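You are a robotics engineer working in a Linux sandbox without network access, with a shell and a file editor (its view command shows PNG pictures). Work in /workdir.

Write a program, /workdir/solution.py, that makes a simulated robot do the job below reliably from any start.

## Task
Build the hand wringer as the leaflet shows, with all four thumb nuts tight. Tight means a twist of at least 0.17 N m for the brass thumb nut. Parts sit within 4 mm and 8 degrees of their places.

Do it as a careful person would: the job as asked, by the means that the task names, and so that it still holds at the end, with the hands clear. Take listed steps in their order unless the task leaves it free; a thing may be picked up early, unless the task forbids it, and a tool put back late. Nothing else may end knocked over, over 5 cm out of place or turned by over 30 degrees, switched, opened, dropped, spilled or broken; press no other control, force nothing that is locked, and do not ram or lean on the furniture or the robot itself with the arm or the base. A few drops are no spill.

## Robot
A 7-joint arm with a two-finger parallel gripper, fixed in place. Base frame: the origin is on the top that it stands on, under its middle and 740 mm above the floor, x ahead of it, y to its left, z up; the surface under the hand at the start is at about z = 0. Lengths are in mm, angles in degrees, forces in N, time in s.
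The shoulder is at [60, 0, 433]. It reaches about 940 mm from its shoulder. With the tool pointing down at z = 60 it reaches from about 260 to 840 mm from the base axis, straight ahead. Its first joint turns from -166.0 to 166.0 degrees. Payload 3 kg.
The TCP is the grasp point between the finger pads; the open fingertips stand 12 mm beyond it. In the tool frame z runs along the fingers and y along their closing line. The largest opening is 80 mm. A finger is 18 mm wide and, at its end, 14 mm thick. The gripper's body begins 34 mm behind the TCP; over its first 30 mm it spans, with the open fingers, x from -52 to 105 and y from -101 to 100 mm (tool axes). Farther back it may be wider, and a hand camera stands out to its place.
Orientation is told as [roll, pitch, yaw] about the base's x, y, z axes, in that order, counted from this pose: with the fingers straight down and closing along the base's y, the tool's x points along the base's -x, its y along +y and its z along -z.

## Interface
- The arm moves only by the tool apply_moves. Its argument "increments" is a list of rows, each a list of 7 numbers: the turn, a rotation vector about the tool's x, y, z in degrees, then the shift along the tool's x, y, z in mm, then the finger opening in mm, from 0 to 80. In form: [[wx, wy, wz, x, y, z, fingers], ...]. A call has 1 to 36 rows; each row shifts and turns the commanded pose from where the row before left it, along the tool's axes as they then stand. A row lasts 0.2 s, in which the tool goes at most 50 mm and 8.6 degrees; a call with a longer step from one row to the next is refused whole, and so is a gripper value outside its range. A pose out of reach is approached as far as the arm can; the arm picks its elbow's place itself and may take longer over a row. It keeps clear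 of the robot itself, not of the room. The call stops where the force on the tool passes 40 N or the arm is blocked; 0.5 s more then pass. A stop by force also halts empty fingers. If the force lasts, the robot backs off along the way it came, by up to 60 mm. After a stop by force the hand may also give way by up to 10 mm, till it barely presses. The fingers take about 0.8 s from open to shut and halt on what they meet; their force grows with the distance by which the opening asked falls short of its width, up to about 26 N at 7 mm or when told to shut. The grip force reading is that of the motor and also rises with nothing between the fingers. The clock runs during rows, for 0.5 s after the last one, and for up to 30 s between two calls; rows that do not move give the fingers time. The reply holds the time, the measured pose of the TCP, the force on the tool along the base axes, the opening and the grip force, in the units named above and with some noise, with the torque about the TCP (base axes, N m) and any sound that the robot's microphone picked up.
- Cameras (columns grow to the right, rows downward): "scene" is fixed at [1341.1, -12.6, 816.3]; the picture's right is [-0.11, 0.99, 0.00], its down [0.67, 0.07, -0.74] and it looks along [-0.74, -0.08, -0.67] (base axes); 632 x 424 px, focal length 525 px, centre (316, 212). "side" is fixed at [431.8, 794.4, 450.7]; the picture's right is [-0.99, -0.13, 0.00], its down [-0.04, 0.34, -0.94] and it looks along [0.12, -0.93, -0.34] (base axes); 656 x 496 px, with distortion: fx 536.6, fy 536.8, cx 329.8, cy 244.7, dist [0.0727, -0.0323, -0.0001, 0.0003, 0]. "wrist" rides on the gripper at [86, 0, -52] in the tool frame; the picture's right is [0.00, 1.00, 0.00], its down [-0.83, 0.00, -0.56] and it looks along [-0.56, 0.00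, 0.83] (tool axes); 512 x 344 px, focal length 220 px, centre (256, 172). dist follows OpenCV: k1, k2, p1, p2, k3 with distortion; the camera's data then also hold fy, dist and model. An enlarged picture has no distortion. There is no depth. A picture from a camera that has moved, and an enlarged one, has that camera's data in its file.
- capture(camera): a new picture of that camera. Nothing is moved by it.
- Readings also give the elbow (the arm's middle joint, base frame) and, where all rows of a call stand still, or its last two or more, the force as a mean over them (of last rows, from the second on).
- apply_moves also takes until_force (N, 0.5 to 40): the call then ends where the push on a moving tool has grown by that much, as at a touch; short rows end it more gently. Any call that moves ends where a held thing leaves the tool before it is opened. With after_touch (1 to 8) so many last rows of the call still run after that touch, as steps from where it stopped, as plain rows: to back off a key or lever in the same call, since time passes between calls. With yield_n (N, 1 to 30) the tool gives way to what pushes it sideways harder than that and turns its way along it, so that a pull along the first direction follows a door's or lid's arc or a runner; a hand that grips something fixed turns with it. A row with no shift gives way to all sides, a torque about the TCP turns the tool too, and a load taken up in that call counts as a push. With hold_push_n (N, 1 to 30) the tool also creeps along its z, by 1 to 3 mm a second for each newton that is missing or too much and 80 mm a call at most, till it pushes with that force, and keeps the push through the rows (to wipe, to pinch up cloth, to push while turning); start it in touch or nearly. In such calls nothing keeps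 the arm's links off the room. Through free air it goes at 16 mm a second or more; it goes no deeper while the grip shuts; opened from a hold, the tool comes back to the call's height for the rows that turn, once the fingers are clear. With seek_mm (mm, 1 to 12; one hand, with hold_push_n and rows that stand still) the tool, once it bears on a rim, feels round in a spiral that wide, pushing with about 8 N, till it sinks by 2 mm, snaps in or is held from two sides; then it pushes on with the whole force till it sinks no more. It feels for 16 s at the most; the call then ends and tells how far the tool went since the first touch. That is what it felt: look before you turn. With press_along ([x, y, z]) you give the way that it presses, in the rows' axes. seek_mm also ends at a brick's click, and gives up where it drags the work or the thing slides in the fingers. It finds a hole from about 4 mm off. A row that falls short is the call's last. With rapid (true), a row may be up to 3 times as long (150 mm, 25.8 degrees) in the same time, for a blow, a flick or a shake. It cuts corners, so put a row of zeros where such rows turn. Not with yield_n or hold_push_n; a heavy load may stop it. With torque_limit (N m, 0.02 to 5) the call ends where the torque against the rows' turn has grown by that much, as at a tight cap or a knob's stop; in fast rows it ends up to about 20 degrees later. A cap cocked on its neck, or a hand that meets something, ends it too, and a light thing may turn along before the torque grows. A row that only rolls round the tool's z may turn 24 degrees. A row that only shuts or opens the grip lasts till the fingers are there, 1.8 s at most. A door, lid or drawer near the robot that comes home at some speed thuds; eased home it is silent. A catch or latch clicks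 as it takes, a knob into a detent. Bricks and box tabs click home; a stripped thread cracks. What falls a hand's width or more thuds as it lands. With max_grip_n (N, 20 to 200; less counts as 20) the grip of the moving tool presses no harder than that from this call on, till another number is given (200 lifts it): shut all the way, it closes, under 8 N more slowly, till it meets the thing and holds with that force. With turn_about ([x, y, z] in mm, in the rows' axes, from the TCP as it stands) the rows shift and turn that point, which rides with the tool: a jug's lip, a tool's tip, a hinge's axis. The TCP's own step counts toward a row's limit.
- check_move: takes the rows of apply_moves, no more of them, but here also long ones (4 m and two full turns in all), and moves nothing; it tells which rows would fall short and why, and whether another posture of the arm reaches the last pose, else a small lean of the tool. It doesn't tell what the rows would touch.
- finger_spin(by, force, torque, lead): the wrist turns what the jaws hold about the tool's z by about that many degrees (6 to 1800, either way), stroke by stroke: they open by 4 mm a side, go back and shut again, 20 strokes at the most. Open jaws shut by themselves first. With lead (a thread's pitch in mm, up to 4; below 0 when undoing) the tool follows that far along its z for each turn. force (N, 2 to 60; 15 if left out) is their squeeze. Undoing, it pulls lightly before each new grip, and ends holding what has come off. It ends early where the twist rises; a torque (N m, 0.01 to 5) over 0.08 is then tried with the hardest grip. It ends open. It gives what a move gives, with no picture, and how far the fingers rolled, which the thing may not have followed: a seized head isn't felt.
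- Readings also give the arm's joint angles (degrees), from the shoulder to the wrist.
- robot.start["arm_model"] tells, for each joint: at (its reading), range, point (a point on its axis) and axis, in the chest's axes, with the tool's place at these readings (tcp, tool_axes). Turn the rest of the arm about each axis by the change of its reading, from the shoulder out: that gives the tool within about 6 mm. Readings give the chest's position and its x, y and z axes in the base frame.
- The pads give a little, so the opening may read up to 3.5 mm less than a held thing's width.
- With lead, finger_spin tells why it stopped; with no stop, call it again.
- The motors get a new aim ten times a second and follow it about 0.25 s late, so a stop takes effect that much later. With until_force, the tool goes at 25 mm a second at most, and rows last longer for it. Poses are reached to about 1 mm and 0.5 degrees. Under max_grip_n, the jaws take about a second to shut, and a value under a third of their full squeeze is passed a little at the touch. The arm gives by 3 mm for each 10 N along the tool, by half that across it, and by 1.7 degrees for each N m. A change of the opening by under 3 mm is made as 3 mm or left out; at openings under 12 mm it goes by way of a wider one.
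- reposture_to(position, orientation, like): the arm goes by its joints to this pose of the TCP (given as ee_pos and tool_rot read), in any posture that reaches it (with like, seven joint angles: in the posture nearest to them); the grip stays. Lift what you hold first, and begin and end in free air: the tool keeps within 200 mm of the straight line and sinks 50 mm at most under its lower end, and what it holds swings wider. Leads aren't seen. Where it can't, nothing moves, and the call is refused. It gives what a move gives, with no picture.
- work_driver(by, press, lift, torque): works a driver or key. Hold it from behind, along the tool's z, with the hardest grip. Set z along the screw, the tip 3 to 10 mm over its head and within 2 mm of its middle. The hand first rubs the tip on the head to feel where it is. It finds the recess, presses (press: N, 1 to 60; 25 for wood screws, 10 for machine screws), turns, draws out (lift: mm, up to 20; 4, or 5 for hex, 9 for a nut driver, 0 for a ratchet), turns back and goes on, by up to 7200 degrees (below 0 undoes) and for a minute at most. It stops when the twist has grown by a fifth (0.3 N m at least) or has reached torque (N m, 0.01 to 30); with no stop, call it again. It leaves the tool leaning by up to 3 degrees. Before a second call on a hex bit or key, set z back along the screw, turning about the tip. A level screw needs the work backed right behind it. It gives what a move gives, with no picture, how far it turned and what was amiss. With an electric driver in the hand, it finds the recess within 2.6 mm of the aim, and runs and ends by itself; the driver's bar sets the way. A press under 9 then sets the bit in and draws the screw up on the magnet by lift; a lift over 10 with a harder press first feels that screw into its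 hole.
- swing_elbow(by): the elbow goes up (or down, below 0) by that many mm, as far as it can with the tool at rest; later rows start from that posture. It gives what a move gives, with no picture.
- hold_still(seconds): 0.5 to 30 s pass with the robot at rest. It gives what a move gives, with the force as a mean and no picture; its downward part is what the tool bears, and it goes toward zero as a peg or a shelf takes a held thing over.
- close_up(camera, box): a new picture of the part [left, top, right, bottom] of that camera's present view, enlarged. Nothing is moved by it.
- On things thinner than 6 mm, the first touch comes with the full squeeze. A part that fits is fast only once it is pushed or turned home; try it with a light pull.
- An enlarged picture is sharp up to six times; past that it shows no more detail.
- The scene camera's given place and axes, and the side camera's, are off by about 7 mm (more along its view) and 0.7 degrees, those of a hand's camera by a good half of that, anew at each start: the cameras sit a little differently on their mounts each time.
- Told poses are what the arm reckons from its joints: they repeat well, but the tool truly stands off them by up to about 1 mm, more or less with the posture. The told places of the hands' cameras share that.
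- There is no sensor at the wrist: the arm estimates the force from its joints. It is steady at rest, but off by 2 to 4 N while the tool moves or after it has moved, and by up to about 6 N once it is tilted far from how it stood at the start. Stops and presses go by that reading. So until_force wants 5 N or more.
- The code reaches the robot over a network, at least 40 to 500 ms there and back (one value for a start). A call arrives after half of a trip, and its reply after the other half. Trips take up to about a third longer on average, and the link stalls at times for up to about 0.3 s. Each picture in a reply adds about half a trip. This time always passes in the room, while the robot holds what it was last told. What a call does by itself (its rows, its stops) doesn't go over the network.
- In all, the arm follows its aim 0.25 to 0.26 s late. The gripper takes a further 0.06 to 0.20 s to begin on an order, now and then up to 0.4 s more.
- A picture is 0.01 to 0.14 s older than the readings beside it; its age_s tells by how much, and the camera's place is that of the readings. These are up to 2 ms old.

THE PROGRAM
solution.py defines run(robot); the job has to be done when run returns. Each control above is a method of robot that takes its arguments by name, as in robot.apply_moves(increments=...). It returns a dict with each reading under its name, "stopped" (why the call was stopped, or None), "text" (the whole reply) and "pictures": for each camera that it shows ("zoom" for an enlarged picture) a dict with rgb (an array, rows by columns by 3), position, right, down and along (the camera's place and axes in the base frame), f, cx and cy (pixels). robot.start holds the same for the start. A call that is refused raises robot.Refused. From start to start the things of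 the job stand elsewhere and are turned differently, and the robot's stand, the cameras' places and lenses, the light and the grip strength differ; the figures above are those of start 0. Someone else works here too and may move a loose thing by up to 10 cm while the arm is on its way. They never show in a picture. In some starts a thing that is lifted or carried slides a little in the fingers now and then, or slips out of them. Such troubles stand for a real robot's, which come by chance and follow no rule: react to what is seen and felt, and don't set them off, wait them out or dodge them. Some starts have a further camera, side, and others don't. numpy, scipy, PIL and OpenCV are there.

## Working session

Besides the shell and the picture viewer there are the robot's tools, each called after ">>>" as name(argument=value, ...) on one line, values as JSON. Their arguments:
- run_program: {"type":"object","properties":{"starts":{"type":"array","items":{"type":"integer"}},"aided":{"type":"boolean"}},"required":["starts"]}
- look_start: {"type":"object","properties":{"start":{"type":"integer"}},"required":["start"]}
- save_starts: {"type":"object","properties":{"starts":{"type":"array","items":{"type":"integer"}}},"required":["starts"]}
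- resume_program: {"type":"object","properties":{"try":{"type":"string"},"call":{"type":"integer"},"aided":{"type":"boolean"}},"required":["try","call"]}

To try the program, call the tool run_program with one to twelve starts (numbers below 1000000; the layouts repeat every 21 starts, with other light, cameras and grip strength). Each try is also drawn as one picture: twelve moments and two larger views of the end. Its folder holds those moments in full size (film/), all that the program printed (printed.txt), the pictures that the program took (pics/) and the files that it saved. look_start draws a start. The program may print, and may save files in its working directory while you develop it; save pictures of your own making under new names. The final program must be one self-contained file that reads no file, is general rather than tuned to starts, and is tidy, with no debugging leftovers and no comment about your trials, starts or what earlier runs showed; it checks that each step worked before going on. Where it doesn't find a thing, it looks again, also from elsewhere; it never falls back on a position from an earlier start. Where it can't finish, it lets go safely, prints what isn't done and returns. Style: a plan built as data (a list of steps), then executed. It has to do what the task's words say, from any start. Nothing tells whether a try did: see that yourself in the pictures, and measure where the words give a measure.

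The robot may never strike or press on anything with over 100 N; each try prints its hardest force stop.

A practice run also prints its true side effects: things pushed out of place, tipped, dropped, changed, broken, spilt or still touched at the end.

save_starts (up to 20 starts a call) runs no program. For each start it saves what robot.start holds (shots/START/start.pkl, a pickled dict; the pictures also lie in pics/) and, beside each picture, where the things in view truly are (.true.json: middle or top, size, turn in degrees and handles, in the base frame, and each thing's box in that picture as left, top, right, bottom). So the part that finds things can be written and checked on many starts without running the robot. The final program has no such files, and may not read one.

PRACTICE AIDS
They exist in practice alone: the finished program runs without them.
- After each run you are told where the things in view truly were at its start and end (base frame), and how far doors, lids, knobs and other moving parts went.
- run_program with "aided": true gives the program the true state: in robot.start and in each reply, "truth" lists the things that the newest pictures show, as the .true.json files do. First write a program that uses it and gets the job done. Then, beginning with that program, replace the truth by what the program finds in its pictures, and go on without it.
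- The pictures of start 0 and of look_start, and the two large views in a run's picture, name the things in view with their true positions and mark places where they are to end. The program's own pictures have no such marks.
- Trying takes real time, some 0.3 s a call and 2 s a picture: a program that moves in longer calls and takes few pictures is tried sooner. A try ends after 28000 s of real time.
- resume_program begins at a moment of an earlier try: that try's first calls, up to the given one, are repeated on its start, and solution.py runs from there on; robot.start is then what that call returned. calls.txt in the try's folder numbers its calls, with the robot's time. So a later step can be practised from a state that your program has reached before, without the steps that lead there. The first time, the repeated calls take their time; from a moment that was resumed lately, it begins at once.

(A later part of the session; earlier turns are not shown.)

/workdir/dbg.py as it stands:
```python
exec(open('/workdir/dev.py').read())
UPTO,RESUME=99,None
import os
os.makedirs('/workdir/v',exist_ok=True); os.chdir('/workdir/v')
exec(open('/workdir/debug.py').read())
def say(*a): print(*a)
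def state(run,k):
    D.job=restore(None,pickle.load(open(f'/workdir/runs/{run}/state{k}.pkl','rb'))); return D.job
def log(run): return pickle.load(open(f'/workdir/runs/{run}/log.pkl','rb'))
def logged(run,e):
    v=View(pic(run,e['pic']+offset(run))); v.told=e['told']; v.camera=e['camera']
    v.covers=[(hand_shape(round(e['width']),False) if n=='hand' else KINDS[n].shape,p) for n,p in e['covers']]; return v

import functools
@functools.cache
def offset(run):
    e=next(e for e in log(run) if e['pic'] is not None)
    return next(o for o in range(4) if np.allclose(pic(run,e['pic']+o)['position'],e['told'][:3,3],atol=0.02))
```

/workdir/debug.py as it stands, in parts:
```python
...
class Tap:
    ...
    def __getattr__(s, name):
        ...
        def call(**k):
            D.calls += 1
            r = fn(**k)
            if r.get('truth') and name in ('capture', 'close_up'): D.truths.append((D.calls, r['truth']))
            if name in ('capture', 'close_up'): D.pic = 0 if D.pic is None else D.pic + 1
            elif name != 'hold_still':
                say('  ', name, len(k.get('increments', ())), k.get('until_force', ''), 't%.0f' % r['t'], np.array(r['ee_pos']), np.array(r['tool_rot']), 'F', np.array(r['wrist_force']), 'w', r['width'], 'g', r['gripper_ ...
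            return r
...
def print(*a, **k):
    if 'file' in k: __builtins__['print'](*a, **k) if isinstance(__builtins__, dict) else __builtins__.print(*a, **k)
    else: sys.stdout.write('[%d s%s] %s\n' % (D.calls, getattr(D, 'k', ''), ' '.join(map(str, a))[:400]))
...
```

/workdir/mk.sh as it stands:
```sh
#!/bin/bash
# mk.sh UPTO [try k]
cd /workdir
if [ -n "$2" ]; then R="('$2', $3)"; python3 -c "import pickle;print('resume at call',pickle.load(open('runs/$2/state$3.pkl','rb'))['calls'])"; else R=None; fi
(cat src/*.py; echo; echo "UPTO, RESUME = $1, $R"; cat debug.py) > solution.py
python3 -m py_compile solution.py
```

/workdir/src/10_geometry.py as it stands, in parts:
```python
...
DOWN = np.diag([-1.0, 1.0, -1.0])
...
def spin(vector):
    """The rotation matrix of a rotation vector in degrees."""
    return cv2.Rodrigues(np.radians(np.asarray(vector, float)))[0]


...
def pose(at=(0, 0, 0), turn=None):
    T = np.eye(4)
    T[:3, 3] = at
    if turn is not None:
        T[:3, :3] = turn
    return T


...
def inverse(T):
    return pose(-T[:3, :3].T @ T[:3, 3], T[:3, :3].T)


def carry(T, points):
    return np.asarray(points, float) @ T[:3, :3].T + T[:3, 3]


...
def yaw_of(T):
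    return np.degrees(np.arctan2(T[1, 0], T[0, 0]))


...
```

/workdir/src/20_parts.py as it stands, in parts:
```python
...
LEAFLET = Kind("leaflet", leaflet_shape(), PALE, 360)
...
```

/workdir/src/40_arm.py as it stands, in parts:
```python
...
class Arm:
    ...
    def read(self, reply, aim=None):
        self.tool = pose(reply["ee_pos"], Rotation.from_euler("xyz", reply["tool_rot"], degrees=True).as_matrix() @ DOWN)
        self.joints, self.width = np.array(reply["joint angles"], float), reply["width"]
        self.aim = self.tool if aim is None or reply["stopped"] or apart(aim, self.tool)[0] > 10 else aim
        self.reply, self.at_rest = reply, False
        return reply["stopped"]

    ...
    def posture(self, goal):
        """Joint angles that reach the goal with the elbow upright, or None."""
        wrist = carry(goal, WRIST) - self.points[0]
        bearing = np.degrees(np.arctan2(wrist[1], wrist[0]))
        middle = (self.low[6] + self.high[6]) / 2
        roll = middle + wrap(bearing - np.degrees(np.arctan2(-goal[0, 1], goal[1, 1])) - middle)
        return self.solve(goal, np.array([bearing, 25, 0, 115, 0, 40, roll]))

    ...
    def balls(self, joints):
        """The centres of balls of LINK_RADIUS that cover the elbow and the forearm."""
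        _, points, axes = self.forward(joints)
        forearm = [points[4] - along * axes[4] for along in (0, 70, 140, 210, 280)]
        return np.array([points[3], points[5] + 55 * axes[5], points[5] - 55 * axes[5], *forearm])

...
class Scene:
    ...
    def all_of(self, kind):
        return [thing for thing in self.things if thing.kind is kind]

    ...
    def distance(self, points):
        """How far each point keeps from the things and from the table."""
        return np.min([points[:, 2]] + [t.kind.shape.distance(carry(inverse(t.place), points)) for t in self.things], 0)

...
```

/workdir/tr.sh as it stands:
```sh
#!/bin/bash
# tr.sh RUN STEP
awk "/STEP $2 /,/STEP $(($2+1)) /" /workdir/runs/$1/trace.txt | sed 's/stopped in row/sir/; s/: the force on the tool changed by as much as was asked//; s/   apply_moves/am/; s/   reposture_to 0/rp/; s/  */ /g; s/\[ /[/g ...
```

```bash
cd /workdir; ./tr.sh 043_start1 16 | head -24; cat runs/043_start1/printed.txt | tail -5; ls runs/043_start1; ./tr.sh 043_start3 14 | head -30
```

```text
[642] STEP 16 feed board at (0, -54) real 1810
[643] am 1 t1286 [526.1 154.5 225.4] [0. 20.1 -42.1] F [-1.2 0.1 0.3] w 50.2 g 0.1 
[644] rp t1291 [537.4 331.3 133.5] [-0.1 15. -178.1] F [-1.6 -2.3 3.5] w 50.2 g 0.1 
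[646] fit 194 feed board pic 158 score 0.90 at [603.12 334.34 0.53] yaw 1.9 d [-0.23 0.39 0.53] [-0. 0.02 -0.04] 0.1s
[647] am 5 t1295 [550.3 332.8 87.2] [-0.2 14.9 -178.1] F [-1.7 0.4 3.9] w 50.2 g 0.1 
[648] am 15 10.0 t1299 [567.6 333.7 20.7] [-0.2 14.9 -178.2] F [-1.6 -2. 3.4] w 50.2 g 0.0 sir 15: the arm was blocked (forearm on something outside) 
[649] am 1 10.0 t1300 [568.1 336.1 21.6] [-0.5 15.2 -178.1] F [-1.9 -1.2 3.4] w 50.2 g 0.1 sir 1: the arm was blocked (forearm on something outside) 
[649] SETBACK something is in the way of the jaws at the feed board
[650] am 6 15 t1302 [568.1 335.5 46. ] [-0.4 15.2 -178.1] F [-3.9 -1.5 2.7] w 50.2 g 0.1 
[651] am 1 t1303 [568. 335.5 45.7] [-0.4 15.2 -178.1] F [-3.9 -1.5 2.7] w 50.2 g 0.2 
[652] am 12 t1307 [569.4 334.2 214.1] [-0.4 15.2 -178.1] F [-1. -1.6 1.8] w 50.2 g 0.0 
[653] rp t1308 [536.6 332.3 132.9] [-0.1 14.9 -178.1] F [0.9 -0.4 4.1] w 50.2 g 0.1 
[655] fit 195 feed board pic 159 score 0.90 at [603.09 334.71 0.51] yaw 1.9 d [-0.02 0.36 0.51] [-0. 0.02 0.01] 0.1s
[656] am 5 t1312 [549.7 333.2 86.7] [0. 14.8 -178.2] F [-2.1 -2.3 1.5] w 50.2 g 0.1 
[657] am 15 10.0 t1316 [568.5 336.4 20.6] [-0.3 15. -178.1] F [-2.4 -3.3 2.8] w 50.2 g 0.1 
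[657] SETBACK something is in the way of the jaws at the feed board
[658] am 6 15 t1318 [568.5 336.9 45.6] [-0.1 14.8 -178.2] F [-2.6 -3.8 0.8] w 50.2 g 0.1 
[659] am 1 t1319 [568.8 336.7 45.5] [-0.1 14.8 -178.2] F [-2.3 -3.8 1.1] w 50.2 g 0.1 
[660] am 12 t1322 [568.1 336.4 214.1] [0. 14.9 -178.2] F [-1.8 -1.4 0. ] w 50.2 g 0.1 
[661] rp t1323 [536.8 333.2 132.8] [-0.1 14.9 -178.1] F [-1.4 -1.7 3.4] w 50.2 g 0.1 
[663] fit 196 feed board pic 160 score 0.90 at [603.05 334.46 0.49] yaw 1.9 d [-0.05 -0.25 0.49] [-0. 0.01 -0.01] 0.1s
[664] am 5 t1327 [549. 332.6 86.7] [0. 14.8 -178.1] F [-2. -2.2 3.7] w 50.2 g 0.0 
[665] am 15 10.0 t1331 [568.9 335.8 20.5] [-0.2 15. -178.1] F [-0.9 -2.8 2.1] w 50.2 g 0.1 
[665] SETBACK something is in the way of the jaws at the feed board
[673 s16] Setback: something is in the way of the jaws at the feed board.
[681 s16] Setback: something is in the way of the jaws at the feed board.
[690 s16] Setback: something is in the way of the jaws at the feed board.
[690 s16] GAVE UP
[691 s16] calls 691 real 1905
calls.txt
film
film.png
fits
log.pkl
pics
printed.txt
solution.py
state0.pkl
state1.pkl
state10.pkl
state11.pkl
state12.pkl
state13.pkl
state14.pkl
state15.pkl
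state16.pkl
state2.pkl
state3.pkl
state4.pkl
state5.pkl
state6.pkl
state7.pkl
state8.pkl
state9.pkl
trace.txt
truths.pkl
[694] STEP 14 thumb nut at (112, 25) real 1900
[695] am 1 t1441 [557.2 123.3 211.8] [0. 20.1 -165.9] F [0.3 0.8 -0.4] w 36.1 g 0.0 
[696] rp t1446 [321.4 84.2 215.3] [-0.1 15.1 45. ] F [0.4 0.9 0.2] w 36.1 g 0.1 
[697] am 12 t1450 [283.8 71.1 80.4] [-0.1 15.2 45.1] F [0. 0.2 1.9] w 36.1 g 0.1 
[699] fit 197 thumb nut pic 159 score 0.86 at [272.15 58.89 0.47] yaw -0.0 d [0.54 -0.79 0.47] [0.04 -0.02 -0. ] 0.1s
[700] am 3 t1453 [278.4 65.2 55.2] [-0.1 15.2 45.1] F [0.2 0.5 1.2] w 36.1 g 0.1 
[701] am 8 10.0 t1456 [271.8 58.2 17.5] [-0.2 15.2 45.1] F [-0.1 -0.4 0.4] w 36.1 g 0.1 
[702] am 1 t1457 [271.8 58.2 17.4] [-0.2 15.1 45.1] F [0.4 -0.3 0.6] w 22.8 g 28.8 
[703] am 6 25 t1459 [271.5 57.8 47.4] [-0.2 15.1 45.1] F [-0.2 0. -0.3] w 22.8 g 28.5 
[704] am 13 t1463 [348.5 79.1 214.7] [-0.1 15.1 45.1] F [-0.1 0.2 -1.3] w 22.8 g 29.1 
[705] rp t1465 [358.7 148.8 182.5] [-0.1 14.8 10.3] F [-1.4 -0.1 -0.7] w 22.8 g 28.6 
[707] fit 198 thumb nut pic 160 score 0.81 at [358.63 148.87 165.3 ] yaw -34.4 d [-0.7 -0.15 0.47] [0.29 -0.1 0.04] 0.0s
[707] fit 199 thumb nut pic 160 score 0.82 at [358.39 148.84 165.54] yaw -34.5 d [-0.88 -0.31 0.71] [0.24 0.04 0.01] 0.2s
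[708] fit 200 frame pic 161 score 0.66 at [472.66 164.42 -0.06] yaw 175.6 d [0.36 0.24 -0.06] [-0.02 0.06 0.09] 0.4s
[709] am 1 t1469 [358.7 147.3 179.4] [0.1 15.3 10.5] F [-1.4 0.8 -0.2] w 22.8 g 29.4 
[710] am 2 10.0 t1470 [358.6 147.6 174.3] [0.1 15.3 10.5] F [-0.6 0.4 0.1] w 22.8 g 29.0 
[712] fit 201 thumb nut pic 162 score 0.80 at [358.23 148.05 157.12] yaw -34.5 d [-0.36 -0.34 0.59] [0.01 -0.1 -0.01] 0.0s
[712] fit 202 thumb nut pic 162 score 0.81 at [357.96 148. 157.36] yaw -34.5 d [-0.55 -0.54 0.83] [-0.18 0.06 0. ] 0.1s
[713] fit 203 frame pic 163 score 0.67 at [472.51 164.2 0.05] yaw 175.5 d [0.14 0.23 0.05] [0.02 0.05 -0.12] 0.5s
[714] am 1 t1475 [358.7 147.7 170. ] [0.1 15.3 10.5] F [-1. 0.2 0.9] w 22.8 g 28.9 
[715] am 9 12 t1478 [358.3 147.4 161.1] [0.1 15.3 10.5] F [-0.6 -0.1 0.7] w 22.8 g 29.2 
[716] am 1 12 t1479 [358.4 147.3 158.6] [0. 15.3 10.5] F [0. 0.6 0.8] w 22.7 g 28.8 
[717] am 1 t1480 [358.4 147.3 158.5] [0.1 15.3 10.5] F [0.1 0.4 1.2] w 28.7 g 0.0 
[718] am 5 15 t1482 [358.6 147.2 183.2] [0.1 15.3 10.5] F [-0.2 0.1 -0.2] w 28.7 g 0.1 
[719] am 2 t1483 [358.6 147.3 199.7] [0.1 15.3 10.5] F [0. -0.4 -0.9] w 28.7 g 0.0 
[720] rp t1485 [385.5 147.8 218.4] [-0.1 20. -3.8] F [0.2 0.7 0.8] w 28.7 g 0.1 
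[722] fit 204 frame pic 164 score 0.80 at [472.7 164.54 0.47] yaw 175.5 d [-0.17 -0.36 0.47] [-0.03 0.05 0.05] 0.5s
[723] fit 205 thumb nut pic 165 score 0.80 at [358.52 148.14 142.65] yaw -34.5 d [-0.25 -0.4 -2.91] [-0.49 -0.46 0. ] 0.2s
[723] inspect thumb nut [0.8 0.26 0.67]
[724] am 1 t1490 [385.3 147.9 218.1] [-0.1 20. -3.7] F [0.2 0.6 0.8] w 33.7 g 0.1 
```

```bash
cd /workdir; ls runs/043_start1/film runs/043_start3/film; ./tr.sh 043_start3 14 | sed -n 31,75p; cat > e9.py <<'E'
exec(open('/workdir/dbg.py').read())
job=state('043_start1',16); a,s=job.arm,job.scene
for t in s.things: print(t.kind.name,t.place[:3,3],round(yaw_of(t.place),1))
tool=pose((567.6,333.7,20.7),Rotation.from_euler('xyz',(-0.2,14.9,-178.2),degrees=True).as_matrix()@DOWN)
q=a.posture(tool); print(q); B=a.balls(q); print(B); print(s.distance(B))
for t in s.things: print(t.kind.name,t.kind.shape.distance(carry(inverse(t.place),B)).round(0))
print(carry(inverse(s.all_of(LEAFLET)[0].place),B))
E
python3 e9.py
```

```text
runs/043_start1/film:
00_0s.png
01_37s.png
02_94s.png
03_142s.png
04_201s.png
05_332s.png
06_458s.png
07_698s.png
08_823s.png
09_962s.png
10_1193s.png
11_1384s.png

runs/043_start3/film:
00_0s.png
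01_51s.png
02_103s.png
03_149s.png
04_235s.png
05_370s.png
06_576s.png
07_749s.png
08_923s.png
09_1078s.png
10_1338s.png
11_1619s.png
[725] rp t1492 [359.2 148.7 181.1] [0.1 0. 85.5] F [-0.2 -1.4 -0.2] w 33.7 g 0.0 
[727] fit 206 frame pic 166 score 0.82 at [472.64 164.13 0.63] yaw 175.6 d [0.03 0.42 0.63] [0.01 0.02 0.08] 0.5s
[728] am 9 10.0 t1498 [359. 148. 153.8] [0.1 0.1 85.4] F [-0.6 -0.7 0.1] w 33.7 g 0.0 
[729] am 9 t1500 [358.7 148. 154.1] [0.1 0.1 -141. ] F [0.4 0.1 -0.4] w 33.7 g 0.0 
[730] am 32 t1508 [358.8 148.5 153.8] [0.1 -0.2 -140.9] F [0.3 0.4 0.6] w 33.8 g 0.1 
[731] am 32 t1516 [358.5 148.5 153.9] [0.3 0. -140.7] F [1.2 -0.4 -0.3] w 33.1 g 0.1 
[732] am 32 t1524 [358.6 148.4 153.5] [0.1 0.2 -140.6] F [0.4 -0.1 0.1] w 33.1 g 0.2 
[733] am 32 t1532 [358.6 148.3 153.6] [0.1 -0.1 -140.7] F [0.5 -0.3 1.2] w 33.7 g 0.1 
[734] am 32 t1539 [359. 148.2 153.7] [0.2 -0.2 -140.6] F [0.1 0.6 0.3] w 34.0 g 0.1 
[735] am 32 t1547 [358.5 148.2 153.7] [0.2 0.2 -140.7] F [0.5 1. 0.9] w 33.1 g 0.1 
[736] am 32 t1555 [358.9 148.4 153.4] [0.2 0.2 -141. ] F [0.8 0.1 0.4] w 33.7 g 0.2 
[737] am 32 t1563 [358.7 148.5 153.6] [0.1 0.1 -140.6] F [0.7 -0.6 0.8] w 33.0 g 0.1 
[738] am 1 t1564 [359.4 147.7 153.9] [0.1 0.1 -140.8] F [2.6 -3.2 0.2] w 23.2 g 28.8 
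[740] am 8 t1568 [359.4 147.7 153.8] [0.3 0.1 -164.3] F [1.1 -4.1 1.5] w 23.2 g 28.7 
[741] am 5 t1571 [359. 148.3 153.3] [0.1 -0.1 -122. ] F [-0.2 -0.4 1.1] w 33.1 g 0.1 
[742] am 32 t1578 [358.9 148.6 153.6] [0.2 0.1 -122. ] F [-0.2 0.1 0. ] w 33.4 g 0.1 
[743] am 1 t1580 [359.5 148.2 153.7] [0.2 0.1 -122.2] F [3.7 -0.4 -0.1] w 22.7 g 28.6 
[745] am 8 t1582 [359.4 148.1 153.7] [0.3 0.2 -124.2] F [0.2 0.2 0.6] w 22.7 g 29.0 sir 3: the torque grew by the amount asked 
[746] am 4 t1584 [359.3 148.2 153.6] [0.3 0.2 -115.6] F [1.1 0.6 1. ] w 33.7 g 0.0 
[747] am 5 15 t1586 [359.2 148.5 178.2] [0.2 0.1 -115.6] F [1.4 0. -0.8] w 33.7 g 0.0 
[748] am 2 t1591 [359.8 147.2 178.3] [0.6 -0.1 -115.5] F [-0.3 -0.9 0.6] w 33.7 g 0.0 sir 2: the arm was blocked (forearm on something outside) 
[748] SETBACK the arm was stopped: sir 2: the arm was blocked (forearm on something outside); the commanded pose is now the measured one
[749] am 6 15 t1593 [359.9 147.2 178.4] [0.6 -0.1 -115.5] F [0.3 0. 0.8] w 33.7 g 0.2 sir 1: the arm was blocked (forearm on something outside) 
[750] am 1 t1594 [359.9 147.3 178.4] [0.6 -0.1 -115.5] F [0.4 0. 0.8] w 33.7 g 0.1 
[750] SETBACK there is no free way for the arm
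[751] am 6 15 t1598 [359.5 160. 200. ] [0.6 -0.1 -115.5] F [1.2 -0.4 0.3] w 33.7 g 0.1 sir 6: the arm was blocked (forearm on something outside) 
[752] am 3 15 t1600 [359.8 161.2 202.3] [0.8 -0.3 -115.3] F [0.7 -0.3 1.8] w 33.7 g 0.0 sir 3: the arm was blocked (forearm on something outside) 
[753] am 1 t1601 [359.7 161.6 202.3] [0.8 -0.2 -115.2] F [0.9 -0.2 1.7] w 33.7 g 0.0 
[753] SETBACK there is no free way for the arm
[754] am 6 15 t1605 [357.8 163.9 227. ] [0.9 -0.3 -114.8] F [0.4 -0.7 -0.2] w 33.7 g 0.0 sir 6: the arm was blocked (forearm on something outside) 
[755] am 1 15 t1606 [359.2 161.5 226.9] [0.9 -0.3 -115.3] F [0.2 0.4 0.1] w 33.7 g 0.0 
[756] am 1 t1607 [359.2 161.5 226.9] [0.9 -0.3 -115.2] F [0.4 0.6 0. ] w 33.7 g 0.1 
[756] SETBACK there is no free way for the arm
[757] am 5 15 t1609 [358.5 162.9 251.5] [1.1 -0.5 -114.9] F [-0.7 -0.4 -1. ] w 33.7 g 0.1 
[758] am 1 t1611 [358.5 162.8 251.4] [1.1 -0.5 -115. ] F [-0.1 -0.6 -1. ] w 33.7 g 0.0 sir 1: the arm was blocked (forearm on something outside) 
[758] SETBACK there is no free way for the arm
[759] am 5 15 t1615 [356.6 163.2 273.8] [1.3 -0.8 -114.5] F [-0.8 1.1 -0.7] w 33.7 g 0.0 sir 5: the arm was blocked (forearm on something outside) 
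[760] am 1 15 t1616 [359. 162.7 276.2] [1.2 -0.3 -115. ] F [-0.7 -0.1 -0.6] w 33.7 g 0.0 
[761] am 1 t1618 [359. 162.6 276.1] [1.2 -0.3 -115. ] F [-0.7 0. -0.5] w 33.7 g 0.0 
[761] SETBACK there is no free way for the arm
[762] am 1 t1619 [358.8 162.6 279.7] [1.2 -0.3 -115.1] F [-0.5 0.3 -0.4] w 33.7 g 0.1 
[642 s] stand [0. 0. 0.] 0.0
[642 s] frame [524.72 204.11  -0.17] 178.5
[642 s] leaflet [517.59  15.74   0.  ] -176.8
[642 s] feed board [603.35 333.96   0.  ] 1.9
[642 s] feed board [523.33 150.11  47.82] -1.5
[642 s] yoke [636.64 201.23 125.07] -1.5
[642 s] rubber buffer [412.72 206.93 107.8 ] -31.5
[642 s] rubber buffer [636.65 201.23 107.87] 28.5
[642 s] lower block [636.67 201.25  19.87] -1.5
[642 s] lower block [412.75 206.95  19.8 ] -1.5
[642 s] thumb nut [637.28 226.22 135.07] -31.5
[642 s] thumb nut [413.35 231.92 135.01] -16.5
[642 s] upper block [412.73 206.93  93.8 ] -1.5
[642 s] upper block [636.65 201.24  93.87] -1.5
[642 s] top roller [524.69 204.09  81.83] 178.5
[642 s] crank roller [524.7  204.1   45.83] 178.5
[642 s] rack [775.59 306.7    0.  ] 85.7
[642 s] drip tray [524.71 204.11   9.83] 178.5
[642 s] yoke [412.72 206.93 125.  ] 178.5
[642 s] thumb nut [636.01 176.23 135.06] -1.5
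[642 s] thumb nut [412.08 181.93 135.  ] -16.5
[642 s] [  29.06   53.67    0.    107.82  -52.29    8.33 -101.54]
[642 s] [[325.22 147.4  553.76]
 [447.84 253.97 202.08]
 [552.65 235.24 229.72]
 [500.25 244.6  215.9 ]
 [480.82 233.8  282.28]
 [461.39 223.01 348.65]
 [441.96 212.21 415.03]
 [422.53 201.41 481.41]]
[642 s] [239.32  60.93 109.52 101.79 144.75 203.2  267.08 332.22]
[642 s] stand [239. 318. 424. 371. 379. 389. 367. 345.]
[642 s] frame [414.  65. 115. 108. 148. 204. 267. 332.]
[642 s] leaflet [414. 311. 303. 307. 331. 356. 381. 406.]
[642 s] feed board [597. 210. 233. 217. 285. 353. 423. 492.]
[642 s] feed board [507. 167. 185. 175. 233. 296. 360. 425.]
[642 s] yoke [516. 194. 121. 152. 209. 271. 336. 403.]
[642 s] rubber buffer [441.  93. 171. 127. 171. 229. 292. 358.]
[642 s] rubber buffer [529. 203. 134. 163. 219. 281. 346. 413.]
[642 s] lower block [604. 250. 212. 225. 290. 357. 425. 493.]
[642 s] lower block [528. 174. 237. 201. 256. 318. 382. 448.]
[642 s] thumb nut [510. 188. 110. 143. 197. 259. 324. 391.]
[642 s] thumb nut [420.  61. 151. 102. 145. 203. 267. 333.]
[642 s] upper block [451. 102. 178. 134. 182. 239. 302. 367.]
[642 s] upper block [539. 205. 143. 168. 228. 292. 357. 423.]
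[642 s] top roller [469. 111. 133. 122. 184. 249. 315. 382.]
[642 s] crank roller [479. 143. 169. 157. 220. 279. 338. 402.]
[642 s] rack [651. 310. 249. 276. 336. 399. 464. 531.]
[642 s] drip tray [543. 180. 207. 193. 259. 326. 392. 459.]
[642 s] yoke [427.  73. 161. 112. 159. 217. 281. 347.]
[642 s] thumb nut [504. 199. 122. 156. 204. 262. 325. 390.]
[642 s] thumb nut [413.  87. 161. 118. 153. 207. 268. 333.]
[642 s] [[ 184.62 -142.31  553.76]
 [  56.18 -241.79  202.08]
 [ -47.41 -217.17  229.72]
 [   4.39 -229.48  215.9 ]
 [  24.39 -219.79  282.28]
 [  44.4  -210.11  348.65]
 [  64.41 -200.42  415.03]
 [  84.42 -190.74  481.41]]
```

View /workdir/runs/043_start1/film.png

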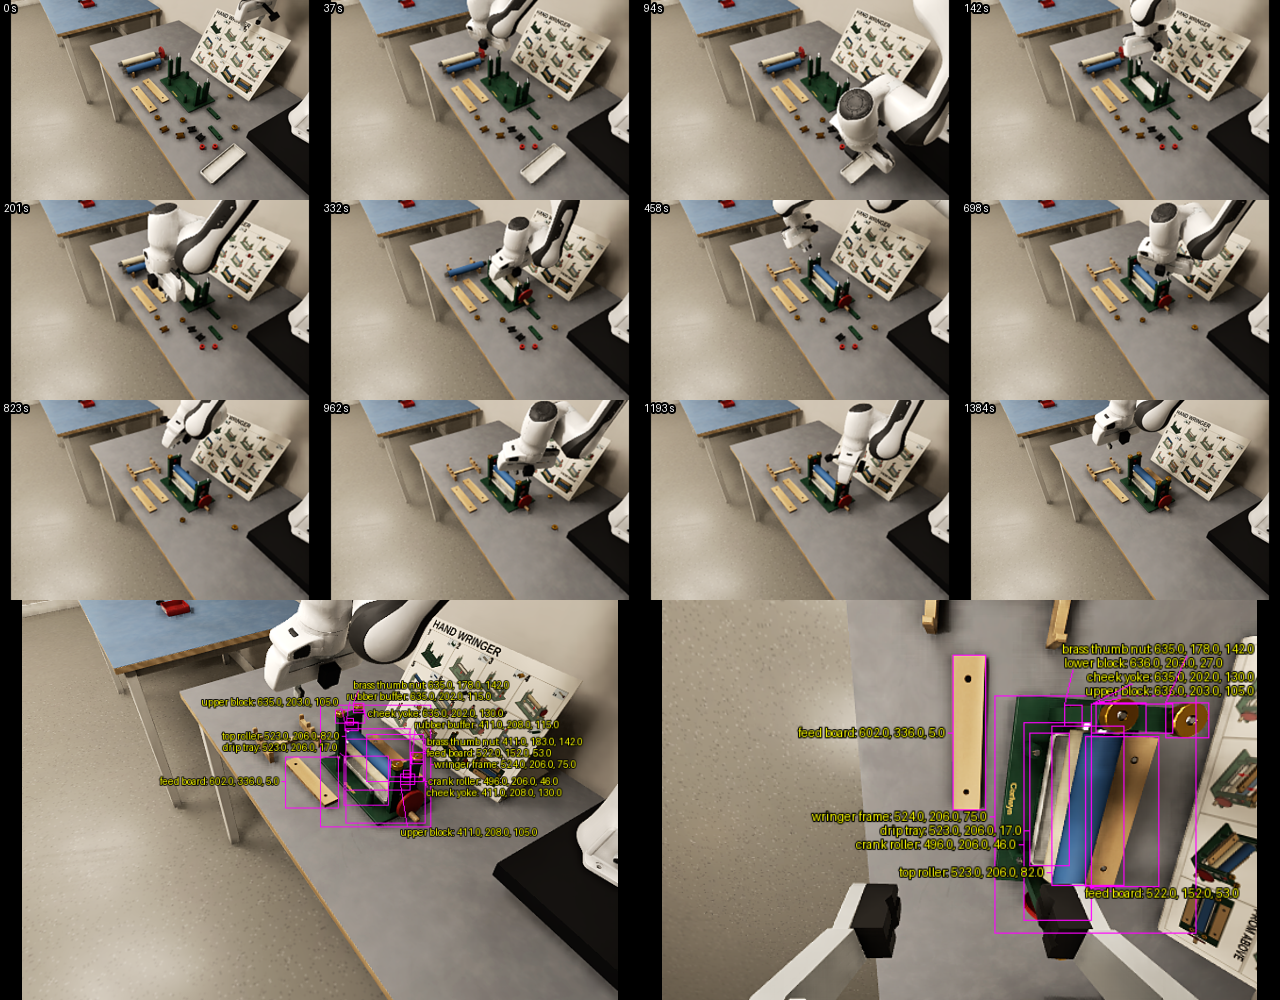

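View /workdir/runs/043_start3/film.png

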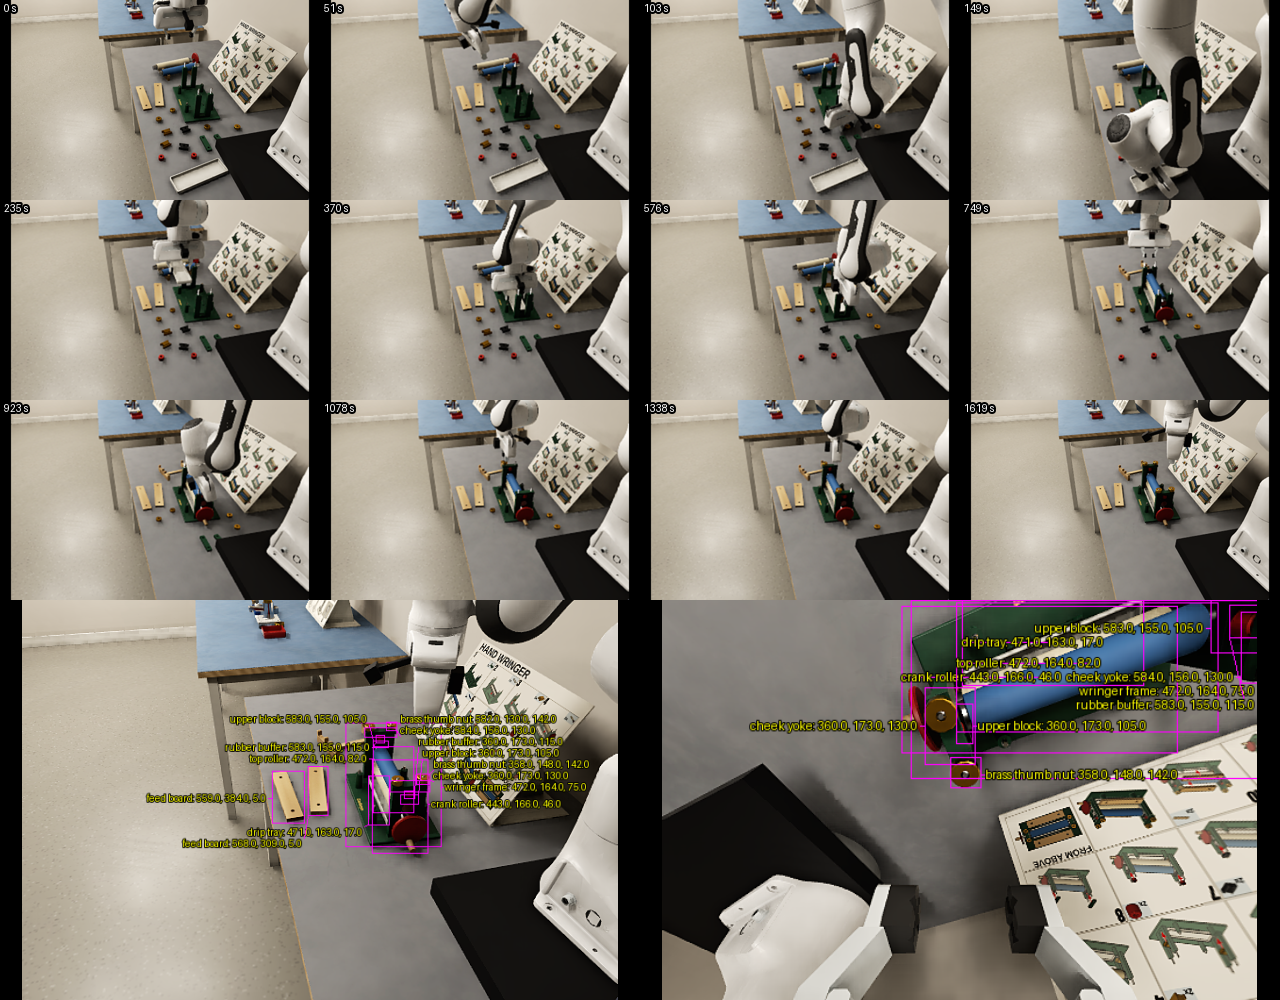

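```bash
cd /workdir; sed -n '720,750p' runs/043_start3/calls.txt | cut -c1-220
```

```text
720 1484.7 s reposture_to
721 1486.1 s hold_still
722 1486.5 s close_up
723 1487.6 s close_up
724 1489.5 s apply_moves
725 1492.4 s reposture_to
726 1493.9 s hold_still
727 1494.3 s close_up
728 1497.7 s apply_moves
729 1500.3 s apply_moves
730 1508.2 s apply_moves
731 1516.0 s apply_moves
732 1523.7 s apply_moves
733 1531.5 s apply_moves
734 1539.2 s apply_moves
735 1547.0 s apply_moves
736 1554.8 s apply_moves
737 1562.7 s apply_moves
738 1564.2 s apply_moves
739 1565.6 s hold_still
740 1568.5 s apply_moves
741 1570.6 s apply_moves
742 1578.4 s apply_moves
743 1579.7 s apply_moves
744 1581.0 s hold_still
745 1582.3 s apply_moves
746 1584.2 s apply_moves
747 1586.2 s apply_moves
748 1591.0 s apply_moves
749 1593.2 s apply_moves
750 1594.4 s apply_moves
```

```bash
cd /workdir; python3 - <<'E'
s=open('debug.py').read()
s=s.replace("'g', r['gripper_force'], (r['stopped']","'g', r['gripper_force'], 'q', np.array(r['joint angles']).round().astype(int), (r['stopped']")
open('debug.py','w').write(s)
E
sed -i 's/cut -c1-150/cut -c1-175/' tr.sh; ./mk.sh 15 043_start3 14
```

```text
resume at call 694
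```

>>> resume_program(try="043_start3", call=694, aided=true)

```text
start 3: the program ran to its end; ended at 1582 s after 53 calls; force stops 0; side effects: none; picture: runs/044_start3/film.png
truly, at the start (base frame, mm): wringer frame middle [472.0, 164.0, 75.0], turned 176.0 degrees; drip tray middle [98.0, 281.0, 7.0], turned -79.0 degrees; crank roller middle [798.0, 149.0, 40.0], turned -79.0 degrees; top roller middle [722.0, 163.0, 40.0], turned -79.0 degrees; lower block middle [309.0, 334.0, 7.0], turned -169.0 degrees; upper block middle [305.0, 261.0, 11.0], turned -169.0 degrees; rubber buffer middle [190.0, 383.0, 8.0], turned 180.0 degrees; cheek yoke middle [221.0, 210.0, 5.0], turned -89.0 degrees; feed board middle [559.0, 384.0, 5.0], turned -178.0 degrees; lower block middle [248.0, 353.0, 7.0], turned -161.0 degrees; upper block middle [220.0, 294.0, 11.0], turned 157.0 degrees; rubber buffer middle [173.0, 273.0, 8.0], turned -180.0 degrees; cheek yoke middle [216.0, 152.0, 5.0], turned -81.0 degrees; feed board middle [568.0, 309.0, 5.0], turned 170.0 degrees; brass thumb nut middle [298.0, 173.0, 7.0], turned 157.0 degrees; brass thumb nut middle [271.0, 58.0, 7.0], turned -170.0 degrees
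truly, at the end (base frame, mm): wringer frame middle [472.0, 164.0, 75.0], turned 175.0 degrees; drip tray middle [471.0, 164.0, 17.0], turned -5.0 degrees; crank roller middle [443.0, 167.0, 46.0], turned 175.0 degrees; top roller middle [472.0, 165.0, 82.0], turned -5.0 degrees; lower block middle [584.0, 155.0, 27.0], turned 175.0 degrees; upper block middle [360.0, 173.0, 105.0], turned 176.0 degrees; rubber buffer middle [583.0, 155.0, 115.0], turned -170.0 degrees; cheek yoke middle [584.0, 156.0, 130.0], turned -4.0 degrees; feed board middle [559.0, 384.0, 5.0], turned -178.0 degrees; lower block middle [360.0, 173.0, 27.0], turned 175.0 degrees; upper block middle [583.0, 155.0, 105.0], turned 175.0 degrees; rubber buffer middle [360.0, 173.0, 115.0], turned -109.0 degrees; cheek yoke middle [360.0, 174.0, 130.0], turned -5.0 degrees; feed board middle [568.0, 309.0, 5.0], turned 170.0 degrees; brass thumb nut middle [581.0, 130.0, 142.0], turned -175.0 degrees; brass thumb nut middle [358.0, 149.0, 142.0], turned 146.0 degrees
[747 s15] calls 747 real 231
```

```bash
cd /workdir; ./tr.sh 044_start3 14 | grep -o "^\[[0-9]*\] [a-z]* [0-9]*\|q \[.*\]" | paste - - | tail -32
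```

```text
[709] am 1	q [18 4 7 158 6 32 10]
[710] am 2	q [18 5 7 158 6 32 10]
[712] fit 4	[712] fit 5
[713] fit 6	[714] am 1
q [24 6 1 158 7 31 9]	[715] am 9
q [24 8 1 158 7 29 8]	[716] am 1
q [24 8 1 158 7 29 8]	[717] am 1
q [24 8 1 158 7 29 8]	[718] am 5
q [24 3 1 158 7 33 9]	[719] am 2
q [24 0 1 158 6 36 9]	[720] rp 
q [22 2 0 151 12 46 16]	[722] fit 7
[723] fit 8	[723] inspect 
[724] am 1	q [22 2 0 151 12 46 16]
[725] rp 	q [23 1 4 168 -2 12 -58]
[727] fit 9	[728] am 10
q [27 8 0 166 -2 6 -58]	[729] am 9
q [-6 10 24 165 -32 7 -165]	[730] am 32
q [-6 10 24 165 -31 7 -166]	[731] am 32
q [-5 9 23 165 -31 7 -166]	[732] am 32
q [-4 9 22 165 -31 7 -166]	[733] am 32
q [-6 10 24 165 -31 8 -166]	[734] am 32
q [-5 9 23 165 -31 7 -166]	[735] am 32
q [-3 9 22 165 -30 7 -166]	[736] am 32
q [-6 10 24 165 -31 7 -166]	[737] am 32
q [-4 9 22 165 -30 7 -166]	[738] am 1
q [-4 9 22 165 -30 7 -166]	[740] am 8
q [-1 9 20 165 -29 7 -157]	[741] am 5
q [-9 10 26 165 -35 8 -183]	[742] am 6
q [-21 2 45 168 -8 11 -202]	[743] am 2
q [30 -4 -3 168 -1 15 -208]	[744] rp 
q [28 -5 7 163 -40 31 -45]	[746] fit 10
[747] fit 11	[747] inspect 
```

```bash
cd /workdir; cat > e9.py <<'E'
exec(open('/workdir/dbg.py').read())
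job=state('043_start3',14); a,s=job.arm,job.scene
print(a.low,a.high); print(a.points, a.axes, a.at)
for z in (154,178,200,230):
  for yaw in (-141,-115,0,85):
    tool=pose((359,148,z),spin(yaw*Z)@DOWN)
    q=a.posture(tool); print(z,yaw,q, None if q is None else a.balls(q)[0])
E
python3 e9.py; ./tr.sh 044_start3 14 | tail -14
```

```text
[694 s] [-162.  -97. -162.   35. -100.  -31. -207.] [162.  97. 162. 172. 100. 177. 117.]
[694 s] [[ 60.    0.  433. ]
 [ 60.    0.  433. ]
 [ 73.7   7.3 748.7]
 [146.7  45.6 744.6]
 [430.2 194.5 517.2]
 [430.2 194.5 517.2]
 [508.2 235.4 410.3]] [[ 0.    0.    1.  ]
 [-0.47  0.88  0.  ]
 [ 0.04  0.02  1.  ]
 [-0.47  0.89 -0.  ]
 [ 0.6   0.31 -0.74]
 [-0.46  0.89  0.  ]
 [ 0.    0.   -1.  ]] [ 27.9    2.82  -0.18 134.68   0.09  42.45  27.77]
[694 s] 154 -141 [  26.37    7.87    0.    166.37    0.01    5.75 -192.65] [172.02  55.52 734.76]
[694 s] 154 -115 None None
[694 s] 154 0 [ 26.34   7.88   0.   166.36   0.01   5.76  26.32] [172.06  55.47 734.75]
[694 s] 154 85 [ 26.35   7.88   0.   166.35   0.01   5.77 -58.66] [172.09  55.51 734.74]
[694 s] 178 -141 [  26.37    1.72    0.    167.37    0.     10.91 -192.64] [142.39  40.83 746.43]
[694 s] 178 -115 None None
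[694 s] 178 0 [ 26.34   1.72   0.   167.37   0.    10.91  26.33] [142.43  40.8  746.42]
[694 s] 178 85 [ 26.35   1.73   0.   167.35   0.    10.91 -58.66] [142.47  40.84 746.4 ]
[694 s] 200 -141 [  26.36   -3.81    0.    167.95    0.     15.85 -192.64] [114.97  27.23 753.82]
[694 s] 200 -115 None None
[694 s] 200 0 [ 26.34  -3.8    0.   167.94   0.    15.86  26.33] [115.    27.22 753.82]
[694 s] 200 85 [ 26.35  -3.79   0.   167.93   0.    15.86 -58.66] [115.06  27.26 753.81]
[694 s] 230 -141 [  26.36  -11.      0.    168.19   -0.     22.8  -192.64] [ 78.57   9.19 758.98]
[694 s] 230 -115 None None
[694 s] 230 0 [ 26.34 -10.99   0.   168.18  -0.    22.81  26.33] [ 78.6    9.2  758.98]
[694 s] 230 85 [ 26.35 -10.97   0.   168.16  -0.    22.81 -58.65] [ 78.68   9.24 758.97]
[733] am 32 t1532 [358.5 149.3 153.7] [0.1 -0.2 -145.3] F [0.6 0.8 1. ] w 33.7 g 0.1 q [-6 10 24 165 -31 8 -166] 
[734] am 32 t1540 [358.3 148.9 154. ] [0.1 0.2 -145.4] F [1. 0.6 0.3] w 33.2 g 0.0 q [-5 9 23 165 -31 7 -166] 
[735] am 32 t1548 [358.3 149.7 153.8] [0.2 0.2 -145.2] F [1. 0.2 0.1] w 33.7 g 0.1 q [-3 9 22 165 -30 7 -166] 
[736] am 32 t1555 [358.9 149.4 153.7] [-0.1 0.2 -145.4] F [0.4 0.4 1.1] w 33.8 g 0.0 q [-6 10 24 165 -31 7 -166] 
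[737] am 32 t1563 [358.8 149.7 153.9] [0.1 0.2 -145.4] F [0. -0.9 1.1] w 33.4 g 0.1 q [-4 9 22 165 -30 7 -166] 
[738] am 1 t1564 [359.6 148.8 154. ] [0.1 0.2 -145.7] F [2.4 -3.7 0.7] w 22.9 g 29.3 q [-4 9 22 165 -30 7 -166] 
[740] am 8 t1568 [359.4 148.6 154. ] [0.1 0.3 -155.5] F [1.7 0.4 0.4] w 22.7 g 28.7 q [-1 9 20 165 -29 7 -157] sir 5: the torque grew by the amount asked 
[741] am 5 t1570 [359.3 148.6 154. ] [0.3 0.3 -125.6] F [-0.5 -0.8 1. ] w 33.7 g 0.1 q [-9 10 26 165 -35 8 -183] 
[742] am 6 15 t1572 [359. 148.3 179.3] [0.2 0.4 -125.7] F [0.9 0.2 -0.2] w 33.7 g 0.0 q [-21 2 45 168 -8 11 -202] 
[743] am 2 t1574 [358.4 148.4 200.1] [0.2 0.4 -125.5] F [2. -0.3 -0.6] w 33.7 g 0.0 q [30 -4 -3 168 -1 15 -208] 
[744] rp t1579 [346.4 172.5 212.4] [-0.1 19.9 116.2] F [-1. -0.3 -0.2] w 33.7 g 0.0 q [28 -5 7 163 -40 31 -45] 
[746] fit 10 frame pic 8 score 0.85 at [472.48 165.09 0.43] yaw 175.4 d [0.42 -0.04 0.43] [-0.05 0.02 -0.1 ] 0.5s
[747] fit 11 thumb nut pic 9 score 0.80 at [359. 148.62 136.71] yaw -34.6 d [0.48 -0.29 -2.86] [0.08 -0.65 0. ] 0.2s
[747] inspect thumb nut [0.8 0.27 0.66]
```

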